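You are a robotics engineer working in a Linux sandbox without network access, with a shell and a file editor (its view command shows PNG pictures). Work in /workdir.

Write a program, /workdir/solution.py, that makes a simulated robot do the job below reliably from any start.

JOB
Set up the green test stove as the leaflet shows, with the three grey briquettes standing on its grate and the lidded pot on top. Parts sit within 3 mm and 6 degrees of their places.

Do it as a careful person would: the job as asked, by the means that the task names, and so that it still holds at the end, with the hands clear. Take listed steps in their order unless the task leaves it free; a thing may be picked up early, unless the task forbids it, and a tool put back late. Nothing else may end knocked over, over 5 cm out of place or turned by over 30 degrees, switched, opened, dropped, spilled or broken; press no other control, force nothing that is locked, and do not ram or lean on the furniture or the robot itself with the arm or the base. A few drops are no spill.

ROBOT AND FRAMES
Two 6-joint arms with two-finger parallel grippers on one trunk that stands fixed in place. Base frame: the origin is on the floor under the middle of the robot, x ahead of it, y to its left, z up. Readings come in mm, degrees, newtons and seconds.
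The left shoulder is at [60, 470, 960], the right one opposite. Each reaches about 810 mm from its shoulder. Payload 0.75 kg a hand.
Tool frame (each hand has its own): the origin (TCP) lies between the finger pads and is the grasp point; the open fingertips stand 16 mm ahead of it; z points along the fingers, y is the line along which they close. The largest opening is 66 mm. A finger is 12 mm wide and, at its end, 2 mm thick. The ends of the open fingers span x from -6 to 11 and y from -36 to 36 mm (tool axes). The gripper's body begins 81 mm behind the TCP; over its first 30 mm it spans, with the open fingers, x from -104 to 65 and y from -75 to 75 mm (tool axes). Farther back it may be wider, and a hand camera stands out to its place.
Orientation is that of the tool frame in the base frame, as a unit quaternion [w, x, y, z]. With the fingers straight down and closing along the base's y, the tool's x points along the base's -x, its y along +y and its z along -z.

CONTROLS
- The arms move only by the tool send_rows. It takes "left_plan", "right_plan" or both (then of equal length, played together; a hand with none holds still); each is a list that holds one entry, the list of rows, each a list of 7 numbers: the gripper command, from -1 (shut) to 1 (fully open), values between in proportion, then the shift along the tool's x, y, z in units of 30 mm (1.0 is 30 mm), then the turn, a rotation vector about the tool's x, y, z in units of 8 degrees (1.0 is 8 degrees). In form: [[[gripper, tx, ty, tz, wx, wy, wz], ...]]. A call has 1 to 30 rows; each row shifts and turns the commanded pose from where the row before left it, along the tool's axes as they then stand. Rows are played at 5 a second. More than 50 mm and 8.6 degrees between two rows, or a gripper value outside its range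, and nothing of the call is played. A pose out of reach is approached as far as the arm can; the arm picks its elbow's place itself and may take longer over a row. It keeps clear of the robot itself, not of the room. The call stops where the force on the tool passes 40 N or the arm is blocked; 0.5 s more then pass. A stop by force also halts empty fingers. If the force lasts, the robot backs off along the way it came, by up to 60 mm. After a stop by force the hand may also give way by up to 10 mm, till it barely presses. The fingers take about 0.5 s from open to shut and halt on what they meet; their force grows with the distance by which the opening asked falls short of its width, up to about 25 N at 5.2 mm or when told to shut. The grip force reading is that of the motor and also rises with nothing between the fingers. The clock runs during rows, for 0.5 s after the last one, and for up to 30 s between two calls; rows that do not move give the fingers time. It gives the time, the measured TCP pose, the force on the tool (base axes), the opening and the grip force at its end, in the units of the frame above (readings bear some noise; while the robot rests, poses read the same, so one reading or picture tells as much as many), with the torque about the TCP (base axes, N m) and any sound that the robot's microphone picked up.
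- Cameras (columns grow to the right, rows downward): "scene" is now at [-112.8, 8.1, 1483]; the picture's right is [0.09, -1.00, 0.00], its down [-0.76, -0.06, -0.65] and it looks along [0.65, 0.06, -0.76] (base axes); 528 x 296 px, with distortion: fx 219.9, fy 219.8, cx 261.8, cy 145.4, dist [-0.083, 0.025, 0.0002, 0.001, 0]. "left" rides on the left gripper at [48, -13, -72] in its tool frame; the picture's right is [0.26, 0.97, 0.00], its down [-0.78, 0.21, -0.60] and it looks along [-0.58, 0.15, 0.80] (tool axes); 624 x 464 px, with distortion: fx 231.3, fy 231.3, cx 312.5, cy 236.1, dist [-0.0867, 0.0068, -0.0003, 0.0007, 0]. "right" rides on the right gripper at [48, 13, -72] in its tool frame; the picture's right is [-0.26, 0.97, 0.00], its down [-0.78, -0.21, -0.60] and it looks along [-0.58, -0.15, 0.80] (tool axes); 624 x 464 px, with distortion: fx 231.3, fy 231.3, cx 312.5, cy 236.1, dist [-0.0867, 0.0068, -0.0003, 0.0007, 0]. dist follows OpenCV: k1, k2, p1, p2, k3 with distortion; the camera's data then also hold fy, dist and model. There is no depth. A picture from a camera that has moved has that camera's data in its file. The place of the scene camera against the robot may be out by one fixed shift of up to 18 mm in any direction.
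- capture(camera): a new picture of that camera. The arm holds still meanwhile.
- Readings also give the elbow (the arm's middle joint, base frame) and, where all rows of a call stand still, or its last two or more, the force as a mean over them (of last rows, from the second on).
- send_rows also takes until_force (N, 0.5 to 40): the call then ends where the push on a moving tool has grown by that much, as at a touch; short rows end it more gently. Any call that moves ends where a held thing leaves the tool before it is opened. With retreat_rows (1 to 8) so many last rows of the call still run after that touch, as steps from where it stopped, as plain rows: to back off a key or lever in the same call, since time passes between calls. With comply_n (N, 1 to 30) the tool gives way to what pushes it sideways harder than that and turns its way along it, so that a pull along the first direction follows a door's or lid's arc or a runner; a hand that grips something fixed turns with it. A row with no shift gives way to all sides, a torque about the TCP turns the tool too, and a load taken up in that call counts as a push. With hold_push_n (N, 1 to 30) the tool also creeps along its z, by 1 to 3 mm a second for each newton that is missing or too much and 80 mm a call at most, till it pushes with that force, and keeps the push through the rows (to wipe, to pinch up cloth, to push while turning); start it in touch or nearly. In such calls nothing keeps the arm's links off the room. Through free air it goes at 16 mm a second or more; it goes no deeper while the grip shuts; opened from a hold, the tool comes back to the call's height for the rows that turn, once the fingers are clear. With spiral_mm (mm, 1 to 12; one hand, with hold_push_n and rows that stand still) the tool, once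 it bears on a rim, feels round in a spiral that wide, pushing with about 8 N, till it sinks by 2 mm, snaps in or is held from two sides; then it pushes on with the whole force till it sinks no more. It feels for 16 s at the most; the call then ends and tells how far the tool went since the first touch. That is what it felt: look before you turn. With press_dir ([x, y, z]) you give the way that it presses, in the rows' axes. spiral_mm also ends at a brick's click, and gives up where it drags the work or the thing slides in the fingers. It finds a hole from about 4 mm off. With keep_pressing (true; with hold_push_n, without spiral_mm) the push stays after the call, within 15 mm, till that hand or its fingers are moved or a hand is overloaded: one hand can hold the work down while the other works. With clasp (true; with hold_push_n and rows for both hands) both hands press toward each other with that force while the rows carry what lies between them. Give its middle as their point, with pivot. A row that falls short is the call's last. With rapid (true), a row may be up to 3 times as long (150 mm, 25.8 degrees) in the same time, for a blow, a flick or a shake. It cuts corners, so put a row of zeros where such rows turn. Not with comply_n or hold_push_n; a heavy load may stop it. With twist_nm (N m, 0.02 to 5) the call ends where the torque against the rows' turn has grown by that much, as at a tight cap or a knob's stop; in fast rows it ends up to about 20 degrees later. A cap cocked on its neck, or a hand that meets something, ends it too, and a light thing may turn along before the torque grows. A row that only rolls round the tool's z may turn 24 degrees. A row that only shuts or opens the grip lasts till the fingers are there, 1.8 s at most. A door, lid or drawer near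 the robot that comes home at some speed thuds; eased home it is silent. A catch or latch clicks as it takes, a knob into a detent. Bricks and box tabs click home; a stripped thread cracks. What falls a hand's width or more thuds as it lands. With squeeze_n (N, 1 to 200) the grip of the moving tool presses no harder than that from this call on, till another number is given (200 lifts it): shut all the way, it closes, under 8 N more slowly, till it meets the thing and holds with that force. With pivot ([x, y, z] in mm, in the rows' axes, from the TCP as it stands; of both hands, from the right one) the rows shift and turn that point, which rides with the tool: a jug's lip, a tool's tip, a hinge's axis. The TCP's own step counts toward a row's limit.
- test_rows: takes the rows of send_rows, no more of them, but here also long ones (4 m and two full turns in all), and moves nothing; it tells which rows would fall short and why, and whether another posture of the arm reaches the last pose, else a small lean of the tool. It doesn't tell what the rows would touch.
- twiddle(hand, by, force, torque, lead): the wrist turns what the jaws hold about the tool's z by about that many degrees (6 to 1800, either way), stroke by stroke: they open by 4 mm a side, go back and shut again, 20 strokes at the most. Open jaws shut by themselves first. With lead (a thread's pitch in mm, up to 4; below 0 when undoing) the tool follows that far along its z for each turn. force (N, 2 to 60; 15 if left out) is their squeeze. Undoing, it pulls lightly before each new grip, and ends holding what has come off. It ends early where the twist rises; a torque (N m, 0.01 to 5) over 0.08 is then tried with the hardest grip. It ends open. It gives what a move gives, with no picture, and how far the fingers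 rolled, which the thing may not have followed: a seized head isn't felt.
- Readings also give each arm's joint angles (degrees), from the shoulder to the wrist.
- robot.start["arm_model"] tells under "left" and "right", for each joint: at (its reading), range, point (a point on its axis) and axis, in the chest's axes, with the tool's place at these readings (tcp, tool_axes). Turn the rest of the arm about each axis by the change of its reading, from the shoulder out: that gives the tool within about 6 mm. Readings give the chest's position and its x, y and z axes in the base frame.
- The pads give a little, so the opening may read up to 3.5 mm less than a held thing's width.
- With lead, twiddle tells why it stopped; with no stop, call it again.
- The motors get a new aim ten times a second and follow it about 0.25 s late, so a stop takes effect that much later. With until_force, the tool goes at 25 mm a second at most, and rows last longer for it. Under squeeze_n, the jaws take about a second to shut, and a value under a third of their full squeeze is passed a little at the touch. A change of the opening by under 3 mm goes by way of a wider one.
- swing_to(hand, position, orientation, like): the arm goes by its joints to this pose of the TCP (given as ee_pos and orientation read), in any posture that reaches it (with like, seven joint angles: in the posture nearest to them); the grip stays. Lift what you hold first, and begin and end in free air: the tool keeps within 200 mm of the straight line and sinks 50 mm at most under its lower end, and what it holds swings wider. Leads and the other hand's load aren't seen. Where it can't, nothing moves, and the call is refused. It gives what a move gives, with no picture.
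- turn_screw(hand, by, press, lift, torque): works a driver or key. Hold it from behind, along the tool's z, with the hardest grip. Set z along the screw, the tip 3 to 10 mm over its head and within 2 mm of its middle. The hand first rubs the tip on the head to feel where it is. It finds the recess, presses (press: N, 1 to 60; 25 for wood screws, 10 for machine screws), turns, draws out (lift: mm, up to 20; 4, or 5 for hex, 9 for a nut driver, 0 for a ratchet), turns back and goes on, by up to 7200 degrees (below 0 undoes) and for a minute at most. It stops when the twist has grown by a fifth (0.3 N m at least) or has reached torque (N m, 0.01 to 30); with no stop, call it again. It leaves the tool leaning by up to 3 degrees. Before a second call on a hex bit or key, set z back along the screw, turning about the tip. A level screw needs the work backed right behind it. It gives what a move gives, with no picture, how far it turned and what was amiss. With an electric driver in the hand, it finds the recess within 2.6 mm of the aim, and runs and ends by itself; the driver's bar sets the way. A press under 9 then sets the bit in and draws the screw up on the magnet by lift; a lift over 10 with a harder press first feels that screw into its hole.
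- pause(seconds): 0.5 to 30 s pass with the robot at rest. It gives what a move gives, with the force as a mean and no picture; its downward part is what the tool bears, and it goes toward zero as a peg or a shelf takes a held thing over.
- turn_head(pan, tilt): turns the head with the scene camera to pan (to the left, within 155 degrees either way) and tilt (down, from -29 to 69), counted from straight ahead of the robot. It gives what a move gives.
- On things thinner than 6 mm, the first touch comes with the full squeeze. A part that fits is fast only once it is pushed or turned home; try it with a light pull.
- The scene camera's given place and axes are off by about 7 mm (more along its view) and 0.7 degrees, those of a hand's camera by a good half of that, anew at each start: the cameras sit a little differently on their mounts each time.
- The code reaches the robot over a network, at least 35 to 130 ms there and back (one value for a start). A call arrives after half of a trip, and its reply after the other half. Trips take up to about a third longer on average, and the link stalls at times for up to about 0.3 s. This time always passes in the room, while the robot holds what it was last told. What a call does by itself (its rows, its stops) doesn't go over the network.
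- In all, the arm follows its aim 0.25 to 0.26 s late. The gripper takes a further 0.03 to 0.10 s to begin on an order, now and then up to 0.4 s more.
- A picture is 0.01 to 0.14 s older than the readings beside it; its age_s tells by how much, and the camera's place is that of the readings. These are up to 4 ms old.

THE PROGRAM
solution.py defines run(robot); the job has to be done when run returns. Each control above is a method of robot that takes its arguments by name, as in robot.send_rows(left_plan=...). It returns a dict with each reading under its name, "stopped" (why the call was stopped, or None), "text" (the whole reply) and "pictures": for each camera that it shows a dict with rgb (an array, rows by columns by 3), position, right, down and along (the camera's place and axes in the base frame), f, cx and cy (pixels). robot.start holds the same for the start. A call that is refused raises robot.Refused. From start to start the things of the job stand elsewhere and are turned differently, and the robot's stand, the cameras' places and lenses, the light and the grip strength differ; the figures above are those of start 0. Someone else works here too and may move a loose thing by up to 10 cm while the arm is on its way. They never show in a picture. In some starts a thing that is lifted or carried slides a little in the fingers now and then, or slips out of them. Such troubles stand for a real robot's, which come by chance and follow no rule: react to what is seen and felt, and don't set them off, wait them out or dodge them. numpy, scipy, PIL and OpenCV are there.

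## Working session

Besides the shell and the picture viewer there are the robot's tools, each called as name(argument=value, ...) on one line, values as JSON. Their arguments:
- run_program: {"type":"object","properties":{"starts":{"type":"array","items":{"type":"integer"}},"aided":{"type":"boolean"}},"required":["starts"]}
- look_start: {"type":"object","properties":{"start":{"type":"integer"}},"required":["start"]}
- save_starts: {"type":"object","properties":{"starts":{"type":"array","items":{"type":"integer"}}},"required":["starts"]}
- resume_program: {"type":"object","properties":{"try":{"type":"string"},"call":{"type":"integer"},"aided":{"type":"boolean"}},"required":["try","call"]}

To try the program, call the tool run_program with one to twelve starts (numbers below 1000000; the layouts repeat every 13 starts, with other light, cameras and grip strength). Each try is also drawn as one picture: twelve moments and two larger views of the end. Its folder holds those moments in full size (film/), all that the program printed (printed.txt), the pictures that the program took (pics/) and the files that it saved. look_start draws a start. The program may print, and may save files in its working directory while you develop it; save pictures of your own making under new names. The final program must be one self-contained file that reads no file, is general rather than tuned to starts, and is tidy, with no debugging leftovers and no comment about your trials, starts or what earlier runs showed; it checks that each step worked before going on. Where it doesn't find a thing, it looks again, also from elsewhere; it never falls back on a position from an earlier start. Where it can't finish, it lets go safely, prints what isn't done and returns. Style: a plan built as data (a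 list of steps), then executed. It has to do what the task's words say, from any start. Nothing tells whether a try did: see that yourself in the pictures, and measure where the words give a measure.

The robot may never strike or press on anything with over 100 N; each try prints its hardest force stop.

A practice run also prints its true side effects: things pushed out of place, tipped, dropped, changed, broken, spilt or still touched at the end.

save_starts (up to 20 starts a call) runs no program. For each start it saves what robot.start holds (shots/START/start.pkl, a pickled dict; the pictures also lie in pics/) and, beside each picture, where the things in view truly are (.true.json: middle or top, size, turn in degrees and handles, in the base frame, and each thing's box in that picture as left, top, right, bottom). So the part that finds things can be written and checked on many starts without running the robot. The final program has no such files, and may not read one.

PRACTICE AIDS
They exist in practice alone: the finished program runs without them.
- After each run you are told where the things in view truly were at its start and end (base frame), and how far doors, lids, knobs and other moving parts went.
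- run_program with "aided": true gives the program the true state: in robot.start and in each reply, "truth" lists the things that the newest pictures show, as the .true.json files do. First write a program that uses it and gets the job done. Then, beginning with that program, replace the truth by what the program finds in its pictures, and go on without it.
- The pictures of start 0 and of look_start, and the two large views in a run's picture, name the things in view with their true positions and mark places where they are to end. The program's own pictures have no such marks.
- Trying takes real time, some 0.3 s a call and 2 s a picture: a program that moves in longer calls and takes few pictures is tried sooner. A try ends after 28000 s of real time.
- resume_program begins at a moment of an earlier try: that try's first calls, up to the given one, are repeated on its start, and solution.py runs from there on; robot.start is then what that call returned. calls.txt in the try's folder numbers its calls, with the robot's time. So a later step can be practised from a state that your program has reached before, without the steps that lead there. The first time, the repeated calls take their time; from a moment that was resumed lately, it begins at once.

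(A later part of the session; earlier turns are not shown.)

```bash
cd /workdir && wc -l dev/p*.py && ls
```

```text
## trunk plate: x<180, z<848 incl. robot margin (all y)
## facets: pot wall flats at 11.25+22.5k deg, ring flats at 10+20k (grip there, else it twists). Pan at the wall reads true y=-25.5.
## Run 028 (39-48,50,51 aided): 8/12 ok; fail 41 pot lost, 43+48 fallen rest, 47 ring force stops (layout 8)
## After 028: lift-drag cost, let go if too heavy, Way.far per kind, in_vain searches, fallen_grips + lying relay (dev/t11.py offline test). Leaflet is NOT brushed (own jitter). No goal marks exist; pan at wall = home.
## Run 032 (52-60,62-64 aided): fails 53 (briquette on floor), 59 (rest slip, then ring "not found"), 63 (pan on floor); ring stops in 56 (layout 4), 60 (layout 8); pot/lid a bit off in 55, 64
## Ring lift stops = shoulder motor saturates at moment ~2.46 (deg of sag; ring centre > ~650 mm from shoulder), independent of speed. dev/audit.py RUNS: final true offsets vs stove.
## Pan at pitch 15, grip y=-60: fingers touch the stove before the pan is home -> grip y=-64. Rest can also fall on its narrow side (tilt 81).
  173 dev/p1_geom.py
   78 dev/p2_parts.py
  288 dev/p3_vision.py
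   60 dev/p4_kin.py
  204 dev/p5_arm.py
  317 dev/p6_world.py
  312 dev/p7_clear.py
  484 dev/p8_job.py
 1916 total
dev
pics
runs
shots
solution.py
start0
tl.py
```

```bash
cd /workdir && cat dev/p8_job.py
```

```text
# ---------------------------------------------------------------- the plan

def swung(x, y, z, axis, degrees, pivot):
    """A shift, with a turn about a point of the part."""
    return pose(np.add(pivot, (x, y, z)), rot(axis, degrees)) @ pose(np.negative(pivot))


# The pan, the grate and the rests have about a millimetre of play. They go in askew with one edge leading, are brought
# to bear on that side, and are then straightened.
PAN_WAY = [swung(x, y, z, "z", yaw, (0, 69.5, 0)) for x, y, z, yaw in (
    (-3.5, -131, 80, 8), (-3.5, -131, 35, 8), (-3.5, -128, 4, 8), (-3.5, -116, 4, 8), (-3.5, -111.5, 4, 8), (3.5, -111, 3.5, 8),
    (3, -104, 3.3, 7), (1.5, -97, 3, 4.5), (0, -80, 2.5, 1), (0, -45, 2, 0), (0, -5, 0.5, 0), (0, 1.7, -1, 0))]
GRATE_WAY = [swung(0, y, z, "x", -roll, (0, 0, 0)) for y, z, roll in (
    (0, 70, 0), (-2, 35, 9), (-2, 22, 9), (-1.5, 16, 9), (4, 14, 9), (3.5, 8, 4), (2, 2, 0), (0.5, -3, 0))]
REST_WAY = [swung(0, y, z, "x", -roll, (0, 0, CROTCH_Z)) for y, z, roll in (
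    (0, 60, 0), (-3, 28, 8), (-3, 11, 8), (-3, 3, 8), (5, 2.5, 8), (1, -5, 0))]

# A Way leads a part to its place. The part may lag by give mm as it goes in; further tries are shifted by multiples of dither.
# A part that nothing guides is centred before it is let go, and set anew unless it is then measured within snug mm of its place.
Way = namedtuple("Way", "approach insertion give dither snug")
WAYS = {
    "pan": Way(PAN_WAY[:3], PAN_WAY[3:], 3.5, (0, 0, 1.8), None),
    "grate": Way(GRATE_WAY[:2], GRATE_WAY[2:], 3.5, (1.2, 0, 0), None),
    "briquette": Way(upward(80, 45, 14), upward(4, 0), 3.5, (0, 0, 0), 1.7),
    "ring": Way(upward(80, 45, 15), upward(7, 1, -3.5), 3.5, (0.7, 0.7, 0), None),
    "rest": Way(REST_WAY[:2], REST_WAY[2:], 9.0, (0.8, -1.2, 0), None),
    "pot": Way(upward(45, 12), upward(4, 0), 3.5, (0, 0, 0), 1.5),
    "lid": Way(upward(45, 16), upward(8, 3.5, 0.5), 3.5, (0.7, 0.7, 0), 1.6),
}

Step = namedtuple("Step", "words kind base place")      # place is the part's pose on its base
PLAN = [
    Step("slide the ash pan into the door", "pan", "stove", flat(0, -24, SILL_Z)),
    Step("lay the grate in its recess", "grate", "stove", flat(0, 0, LEDGE_Z)),
    *[Step(f"stand the {which} briquette on the grate", "briquette", "stove", flat(0, 0, 0, angle) @ flat(28, 0, LEDGE_Z + GRATE_T))
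      for which, angle in (("first", 30), ("second", 270), ("third", 150))],
    Step("set the fire ring on the keys", "ring", "stove", flat(0, 0, SEAT_Z)),
    *[Step(f"set the {which} pot rest in its notch", "rest", "ring", flat(0, 0, 0, angle) @ flat(RING_MID, 0, NOTCH_Z - CROTCH_Z))
      for which, angle in zip(("first", "second", "third"), THIRDS)],
    Step("set the pot on the rests", "pot", "stove", flat(0, 0, SEAT_Z + NOTCH_Z - CROTCH_Z + REST_H)),
    Step("put the lid on the pot", "lid", "pot", flat(0, 0, POT_H - LIP_Z)),
]
STACK = ["grate", "briquette", "ring", "rest", "pot", "lid"]        # each of these covers those before it


# ---------------------------------------------------------------- carrying it out

PARK = {"left": pose((300, 560, 1130), pointing(20, 10)), "right": pose((300, -560, 1130), pointing(-20, 10))}
READY = {"left": pose((350, 250, 1110), pointing(-35, 15)), "right": pose((350, -250, 1110), pointing(35, 15))}
HEAD_AIMS = [(0, 50), (18, 42), (-18, 42), (0, 62)]
TABLE_AIMS = [(x, y, TABLE_Z) for x in (350, 550) for y in (-250, 220, 0)]
FAR_MM, FAR_DEGREES = 2.8, 4.0                  # a part that is shifted or turned by more than this is set anew
CENTRED_MM = 0.7                                # a part that nothing guides is brought this near to its place
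SHORT_MM = 3.5                                  # a part that stays this far short of its place is not home
ABSENT, PRESENT = 0.27, 0.55                    # shares of matching edges that show a thing not to be there, and to be there
ATTEMPTS, SEARCHES = 16, 2
DITHERS = (0, 1, -1, 0, 2)


def misfit(body, T):
    """How far a thing is from a pose, its symmetry aside: mm sideways, mm up, degrees."""
    local, period = inv(T) @ body.T, LOOKS[body.kind].period
    return norm(local[:2, 3]), local[2, 3], max(tilt_of(local), abs(wrap(yaw_of(local), period)) if period else 0)


def seated(body, T):
    """A thing's pose, level and at the height of a place, and with the equivalent yaw that is nearest to that place's."""
    local, period = inv(T) @ body.T, LOOKS[body.kind].period
    return T @ flat(*local[:2, 3], 0, wrap(yaw_of(local), period) if period else 0)


class Job:
    def __init__(self, robot):
        self.robot, self.world = robot, World(robot)
        self.bare, self.footing = 0.0, None     # maps of the table's top
        self.attempts = Counter()               # at each step
        self.settings = Counter()               # how often the part of each step was put in place
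        self.in_vain = Counter()                # searches for each list of missing things

    # Getting about

    def travel(self, arm, T):
        for other in self.world.arms:
            if other is not arm:
                self.park(other)
        goal = arm.solve(T)
        if not np.isfinite(goal).all():
            raise Trouble(f"a pose is out of the {arm.side} arm's reach")
        arm.follow(route(arm, goal, self.world.things, arm.solve(READY[arm.side])))
        arm.trail = [arm.q]

    def park(self, arm):
        goal = joints(arm.side, PARK[arm.side])
        if np.abs(goal - arm.q).max() > 5:
            arm.follow(route(arm, goal, self.world.things, arm.solve(READY[arm.side])))
            arm.trail = []

    def clear_view(self):
        """From the start pose, with nothing known yet: up, then out to the sides."""
        for arm in self.world.arms:
            high = arm.solve(raised(arm, arm.q, max(1.0, 1130 - arm.tool()[2, 3]), 0.1))
            arm.follow(np.r_[arm.arc(high), arm.arc(joints(arm.side, PARK[arm.side]), high)])

    # Looking

    def overview(self, pan, tilt):
        for arm in self.world.arms:
            self.park(arm)
        self.robot.turn_head(pan=pan, tilt=tilt)
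        view = self.world.look(self.world.head)[0]
        self.world.census(view)
        self.bare = np.maximum(self.bare, self.world.bare(view))
        return view

    def glance(self, arm):
        """Looks with a hand's camera. Loose parts that are plainly gone are forgotten, and missing ones are sought."""
        view = self.world.look(arm)[0]
        gone = [b for b in self.world.things if self.world.lies_about(b) and view.plain(b) and b.match < ABSENT]
        for body in gone:
            self.world.forget(body)
        self.world.census(view, ("stove", *GRIPS))
        return view, gone

    def inspect(self, target, distance, pitches=(0, 15, 30), headings=range(-180, 180, 15), arms=None):
        """Looks at a point with an empty hand's camera, from the easiest of some directions. Gives the picture, if any."""
        options = [(arm, pose(target, pointing(h, p)) @ pose((0.31 * d - 48, 0, 72 - 0.95 * d)), (d - distance) / 15)
                   for arm in arms or self.world.arms if not arm.load
                   for h, p, d in product(headings, pitches, (distance, distance + 50))]
        for cost, i in sorted((strain(arm.solve(T)) + extra, i) for i, (arm, T, extra) in enumerate(options)):
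            arm, T, _ = options[i]
            if np.isinf(cost):
                break
            balls = arm_balls(arm, arm.solve(T), 66)
            if min([headroom(arm, balls)] + [room(balls, b.kind, b.T) for b in self.world.things if not b.held]) > 25:
                self.travel(arm, T)
                if arm.opening < 60:
                    arm.jaws(66)
                return self.glance(arm)[0]
        return None

    def seek(self, step):
        """Looks with the head, then with the hands, from one place after another till nothing is missing."""
        world, wanted = self.world, self.world.missing()
        for aim in HEAD_AIMS:
            if world.missing():
                self.overview(*aim)
        if step.kind in world.missing() and world.of_kind(step.base):       # it may be at its place already
            body = world.add(step.kind, self.site(step).at(), PUT_DOWN)
            body.step, body.measured, body.lost = step, not WAYS[step.kind].snug, True
            body.lost = max(self.matches(body), default=0) < PRESENT
            if body.lost:
                world.things.remove(body)
        for aim in TABLE_AIMS:
            if set(world.missing()) - {"leaflet"}:
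                self.inspect(aim, 380)
        self.in_vain[wanted] += world.missing() == wanted

    def survey(self):
        """Finds the stove and the leaflet, and ties each hand's camera to the things."""
        self.clear_view()
        for aim in HEAD_AIMS:
            if {"stove", "leaflet"} & set(self.world.missing()):
                self.overview(*aim)
        for stove in self.world.of_kind("stove"):
            for arm in self.world.arms:
                self.inspect(stove.T[:3, 3] + (-40, math.copysign(130, SHOULDER[arm.side][1]), 0), 400, (15, 30), arms=[arm])

    def orient(self, body):
        """Looks from near by at a nearly round thing till its yaw is sure, and from the side at a part that may have fallen over."""
        for side in (None, 0, -45, 45, -90, 90):
            if not body.sure:
                self.inspect(apply(body.T, (0, 0, 50)), 210, (20, 35), range(-60, 61, 15) if side is None else [side])
        if not body.measured and self.world.lies_about(body):
            body.measured, across = True, math.degrees(math.atan2(body.T[1, 1], body.T[0, 1]))
            view = self.inspect(apply(body.T, (0, 0, 20)), 180, (20, 35), [across + a + b for a in (0, 180) for b in (-25, 0, 25)])
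            if body not in self.world.things:
                raise Trouble(f"the {body.kind} is not where it was")
            if view:
                self.world.reconsider(view, body)

    def confirm(self, arm, *bodies):
        """Looks with an arm's camera, and gives up the move unless these things are about where they should be."""
        view, gone = self.glance(arm)
        for body in bodies:
            if not body.held and body not in gone:
                distinct = self.world.lies_about(body) or view.plain(body) and body.kind != "briquette"
                body.lost = body.seen > 40 and body.match < (0.48 if distinct else ABSENT)
        for body in gone + [b for b in bodies if b.lost]:
            raise Trouble(f"the {body.kind} is not where it was")

    def regain(self, body):
        """Looks again, from near by, for a thing that was not seen where it should be."""
        world = self.world
        if body.kind == "stove":
            world.relocate(world.head, self.overview(*HEAD_AIMS[0]))
            self.inspect(apply(body.T, (0, 0, 50)), 260)
            body.lost = body.match < 0.45
            if body.lost:
                raise Trouble("the stove was not found again")
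            return
        body.lost = False
        if world.lies_about(body):
            world.forget(body)
            self.inspect(np.r_[body.T[:2, 3], TABLE_Z], 280)
            return
        if max(self.matches(body), default=1) < ABSENT:
            world.forget(body)
        elif body.step and not self.sits(body):
            body.step = None

    def matches(self, body):
        """Fits a part that is on the stove in pictures from several heights, till one shows it well. Gives how well each did."""
        found = []
        for pitches in ((10, 20), (35, 45), (0,)):
            if max(found, default=0) < PRESENT:
                self.world.reset(body, PUT_DOWN)
                view = self.inspect(apply(body.T, (0, 0, 30)), 190, pitches)
                if view:
                    self.world.refit(view, body, body.T, ASTRAY)
                    found.append(body.match)
        return found

    # Handling

    def pick(self, move):
        arm, thing, grip, site = move.arm, move.thing, move.grip, move.site
        planned = thing.T @ move.turn @ grip.T

        def aim(height):
            T = thing.T @ move.turn @ grip.T
            if norm(gap(planned, T)[:3]) > 12 or norm(gap(planned, T)[3:]) > 10:
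                raise Trouble(f"the {thing.kind} lies otherwise than planned for")
            return shifted(T, (0, 0, height))

        if site.step and thing.kind == "pan":       # in hand, the pan hides the door
            self.inspect(apply(site.base.T, (0, -75, 20)), 190, (20, 30), [yaw_of(site.base.T) + 90], [arm])
        self.travel(arm, aim(85))
        arm.jaws(grip.opening)
        self.confirm(arm, thing)
        arm.follow(arm.line(aim(38)))
        self.confirm(arm, thing)
        arm.settle(aim(38), 2.0)
        arm.trail.append(arm.q)
        arm.follow(arm.line(aim(0), 10), False)
        if arm.tool()[2, 3] > aim(0)[2, 3] + 5:
            thing.lost = True
            raise Trouble(f"the fingers met something on their way round the {thing.kind}")
        arm.settle(aim(0), 0.9, tries=3)
        arm.jaws(0)
        if not max(grip.width - 4.5, 0.25) < arm.opening < grip.width + 3:
            thing.lost = True
            raise Trouble(f"the jaws shut to {arm.opening:.1f} mm on the {thing.kind}")
        across = arm.tool()[:3, 1]
        thing.T = shifted(thing.T, across * (across @ gap(aim(0), arm.tool())[:3]))
        self.world.loosen_about(thing, pose(arm.tool()[:3, 3]), PINCHED)
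        self.world.look(arm)
        arm.load, arm.width = thing, arm.opening
        arm.hold = arm.first_hold = inv(arm.camera()) @ thing.T
        arm.awkward, thing.held = False, True
        self.lift(arm)

    def lift(self, arm):
        """Takes the load up; a pan that is in the door comes out the way it goes in."""
        stoves, stood, arm.trail = self.world.of_kind("stove"), arm.load.T, []
        if arm.load.kind == "pan" and stoves and norm(gap(stoves[0].T, arm.load.T)[:3]) < 100:
            arm.trail = list(arm.solve(self.site(PLAN[0]).at(np.array(PAN_WAY[:-2])) @ inv(arm.grasp())))
            arm.back_out()
        else:
            low, top = (shifted(arm.tool(), (0, 0, height)) for height in (25, 85))
            try:
                arm.follow(np.r_[arm.line(low, 8), arm.line(top, start=low)])
            except Stopped:
                if arm.tool()[2, 3] < low[2, 3] - 19:       # it is too heavy at this reach, and is left where it stands
                    self.release(arm, Site(stood))
                    arm.trail, arm.mishaps = [arm.solve(top)], arm.mishaps + 4 * [arm.q]
                raise
        self.glance(arm)

    def put(self, arm, site):
        thing, way, (cost, turn) = arm.load, site.way, held_turn(arm, site, self.world.things)
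        if np.isinf(cost):
            raise Trouble(f"the {thing.kind} cannot be put there as it is held")
        watched = [thing, site.base] if site.step else []

        def aim(stop, shift=(0, 0, 0)):
            return site.at(pose(shift) @ stop) @ turn @ inv(arm.grasp())

        self.travel(arm, aim(way.approach[0]))
        self.confirm(arm, *watched)
        for stop in way.approach[1:-1]:
            arm.follow(arm.line(aim(stop), 14))
            self.confirm(arm, *watched)
            arm.trail.append(arm.q)
        entry = len(arm.trail)
        for multiple in DITHERS:
            shift = np.multiply(multiple, way.dither)
            arm.settle(aim(way.approach[-1], shift), 2.0)
            self.confirm(arm, *watched)
            arm.settle(aim(way.approach[-1], shift), 0.7, arm.grasp()[:3, 3])
            home = self.insert(arm, site, [aim(stop, shift) for stop in (way.approach[-1], *way.insertion)])
            if not site.step or home and misfit(thing, site.at())[0] < FAR_MM + 0.5:
                break
            arm.back_out(entry)
        else:
            arm.awkward = site.base.lost = True
            raise Trouble(f"the {thing.kind} does not go in")
        for _ in range(3):
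            if way.snug and misfit(thing, site.at())[0] > CENTRED_MM:
                arm.settle(aim(flat(0, 0, 0.7)), 0.6 * CENTRED_MM, arm.grasp()[:3, 3], tries=3)
                self.world.look(arm)
        self.release(arm, site)
        arm.follow(arm.line(shifted(arm.tool(), (0, 0, 60))))
        self.review(arm, thing, site)

    def insert(self, arm, site, poses):
        """Leads the load from one pose of the tool through some more, stopping where it lags. Tells whether it got home."""
        onward = unit(site.at()[:3, 3] - site.at(site.way.approach[-1])[:3, 3])

        def short_of(T):
            return (T[:3, 3] - (arm.tool() @ arm.grasp())[:3, 3]) @ onward

        if site.step:
            self.world.jolt(self.world.assembly(), 0.3, 0.3)
        for last, T in zip(poses, poses[1:]):
            arm.trail.append(arm.q)
            try:
                arm.lead(arm.solve(last), arm.line(T, 6, last))
                hindered = min(short_of(T @ arm.grasp()), short_of(site.at())) > site.way.give
            except Stopped:
                hindered = True
            if hindered:
                break
        if short_of(site.at()) > SHORT_MM + 1.5:
            self.world.jolt(self.world.assembly(), 1.5, 1.5)
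            return False
        self.world.look(arm)
        return short_of(site.at()) < SHORT_MM

    def release(self, arm, site):
        self.world.carry()
        thing, arm.load, arm.trail = arm.load, None, []
        thing.T, thing.held, thing.lost, thing.step = seated(thing, site.at()), False, False, site.step
        thing.measured = not site.way.snug
        self.settings[site.step and site.step.words] += 1
        self.world.reset(thing, PUT_DOWN)
        arm.jaws(arm.opening + LET_GO)

    def review(self, arm, thing, site):
        """Looks at what was put down, and at the parts that it may have shifted. What seems amiss is to be looked at again."""
        parts = [b for b in self.world.things if b is thing or b.step and site.step and b.kind in (thing.kind, site.step.base)]
        for body in parts:
            self.world.loosen(body, (0.5, 0.5, 0, 0, 0, 0.5))
        view = self.glance(arm)[0]
        for body in parts:
            if body.step and (body is thing or view.plain(body)):
                home = body.T
                self.world.refit(view, body, home, ASTRAY)
                body.lost = body.match < ABSENT or not self.sits(body)
                body.T = home

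    def measure(self, thing):
        """Looks at a part that nothing guides from two sides. If it is off, or its like or its base, that is to be set anew."""
        parts = [b for b in self.world.things if b.step and WAYS[b.kind].snug and b.kind in (thing.kind, thing.step.base)]
        for body in parts:
            self.world.loosen(body, (0.7, 0.7, 0, 0, 0, 0))
        thing.measured, inside = True, thing.kind == "briquette"
        target = apply(self.world.assembly()[0].T, (0, 0, 85 if inside else 165))
        for arm in sorted(self.world.arms, key=lambda arm: not arm.trail):
            self.inspect(target, *((200, (0, 10, 20)) if inside else (240, (30, 40))), arms=[arm])
        for body in parts:
            if not self.sits(body, WAYS[body.kind].snug + (0 if body is thing else 0.8)):
                body.step = None

    # Working through the plan

    def site(self, step):
        base, place = self.world.of_kind(step.base)[0], step.place
        if step.kind == "lid":                      # its play makes up for half of what the pot is off
            place = flat(*(inv(base.T) @ self.world.assembly()[0].T)[:2, 3] / 2, 0) @ place
        return Site(place, base, step)

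    def planner(self):
        if self.footing is None:
            self.footing = self.world.footing()
        return Planner(self.world.arms, self.world.things, np.minimum(self.bare, self.footing))

    def sits(self, body, within=FAR_MM):
        """Whether a part is at its place. The more often it has been set, the less is asked."""
        if not self.world.of_kind(body.step.base):
            return False
        sideways, up, degrees = misfit(body, self.site(body.step).at())
        within += 0.35 * np.clip(self.settings[body.step.words] - 1, 0, 3)
        return sideways < within and abs(up) < SHORT_MM and degrees < FAR_DEGREES

    def undone(self, plan):
        return [step for step in plan if not any(b.step is step and b.measured and not b.lost for b in self.world.things)]

    def recover(self, step):
        """After trouble: notes what was dropped, opens empty jaws, backs the hands out and looks for what is lost."""
        world = self.world
        for arm in world.arms:
            if arm.dropped:
                world.carry()
                thing, arm.load, arm.dropped = arm.load, None, False
                landing = self.site(step).at() if thing.kind == step.kind and world.of_kind(step.base) else np.eye(4)
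                thing.T = seated(thing, landing if misfit(thing, landing)[0] < 30 else flat(0, 0, TABLE_Z))
                thing.held, thing.lost = False, True
            if not arm.load and arm.grip == -1:
                arm.jaws(arm.opening + 2 * LET_GO)
            arm.back_out()
        for body in sorted(world.things, key=lambda b: b.kind != "stove"):
            if body.lost and not body.held and body in world.things:
                self.regain(body)

    def advance(self, step):
        """One move toward getting a step done."""
        world = self.world
        if world.missing() and self.in_vain[world.missing()] < SEARCHES:
            self.seek(step)
        for body in world.things:
            if body.step is step:
                return self.measure(body) if not body.measured else None
        candidates = [b for b in world.of_kind(step.kind) if not b.step]
        if not candidates or not world.of_kind(step.base):
            raise Trouble("not found: " + ", ".join(world.missing()))
        planner = self.planner()
        for arm in world.arms:
            if arm.load:
                fit = arm.load in candidates and not (arm.load.lost or arm.awkward)
                fit, arm.awkward = fit and np.isfinite(held_turn(arm, self.site(step), world.things)[0]), False
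                return self.put(arm, self.site(step) if fit else planner.set_down(arm))
        above = STACK[STACK.index(step.kind) + 1:] if step.kind in STACK else []
        covers = [b for kind in above for b in world.of_kind(kind) if not world.lies_about(b)]
        if covers:
            covers[-1].step = None
            move = planner.aside(covers[-1])
        else:
            for body in candidates + world.of_kind(step.base):
                self.orient(body)
            move = planner.next_move(candidates, self.site(step))
        self.pick(move)
        self.put(move.arm, move.site)

    def execute(self, plan):
        """Takes the first step that is not done, again and again."""
        while self.undone(plan):
            step = self.undone(plan)[0]
            self.attempts[step.words] += 1
            if self.attempts[step.words] > ATTEMPTS:
                raise Trouble("could not " + step.words)
            for arm in self.world.arms if self.attempts[step.words] == 1 else ():
                arm.mishaps = []
            try:
                self.recover(step)
                if next(iter(self.undone(plan)), None) is step:
                    self.advance(step)
            except Trouble as trouble:
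                print(f"{step.words}: {trouble}")
                for arm in self.world.arms:
                    arm.mishaps.append(arm.q)

    def withdraw(self):
        """Puts down what the arms still hold, and takes the hands away."""
        for arm in sorted(self.world.arms, key=lambda arm: not arm.load):
            arm.back_out()
            if arm.load and not arm.dropped:
                self.put(arm, self.planner().set_down(arm))
            arm.load = None
            self.park(arm)


def run(robot):
    job = Job(robot)
    for stage, tries in ((job.survey, 2), (lambda: job.execute(PLAN), 1), (job.withdraw, 4)):
        for _ in range(tries):
            try:
                stage()
                break
            except Trouble as trouble:
                print(trouble)
    for step in job.undone(PLAN):
        print("not done:", step.words)
```

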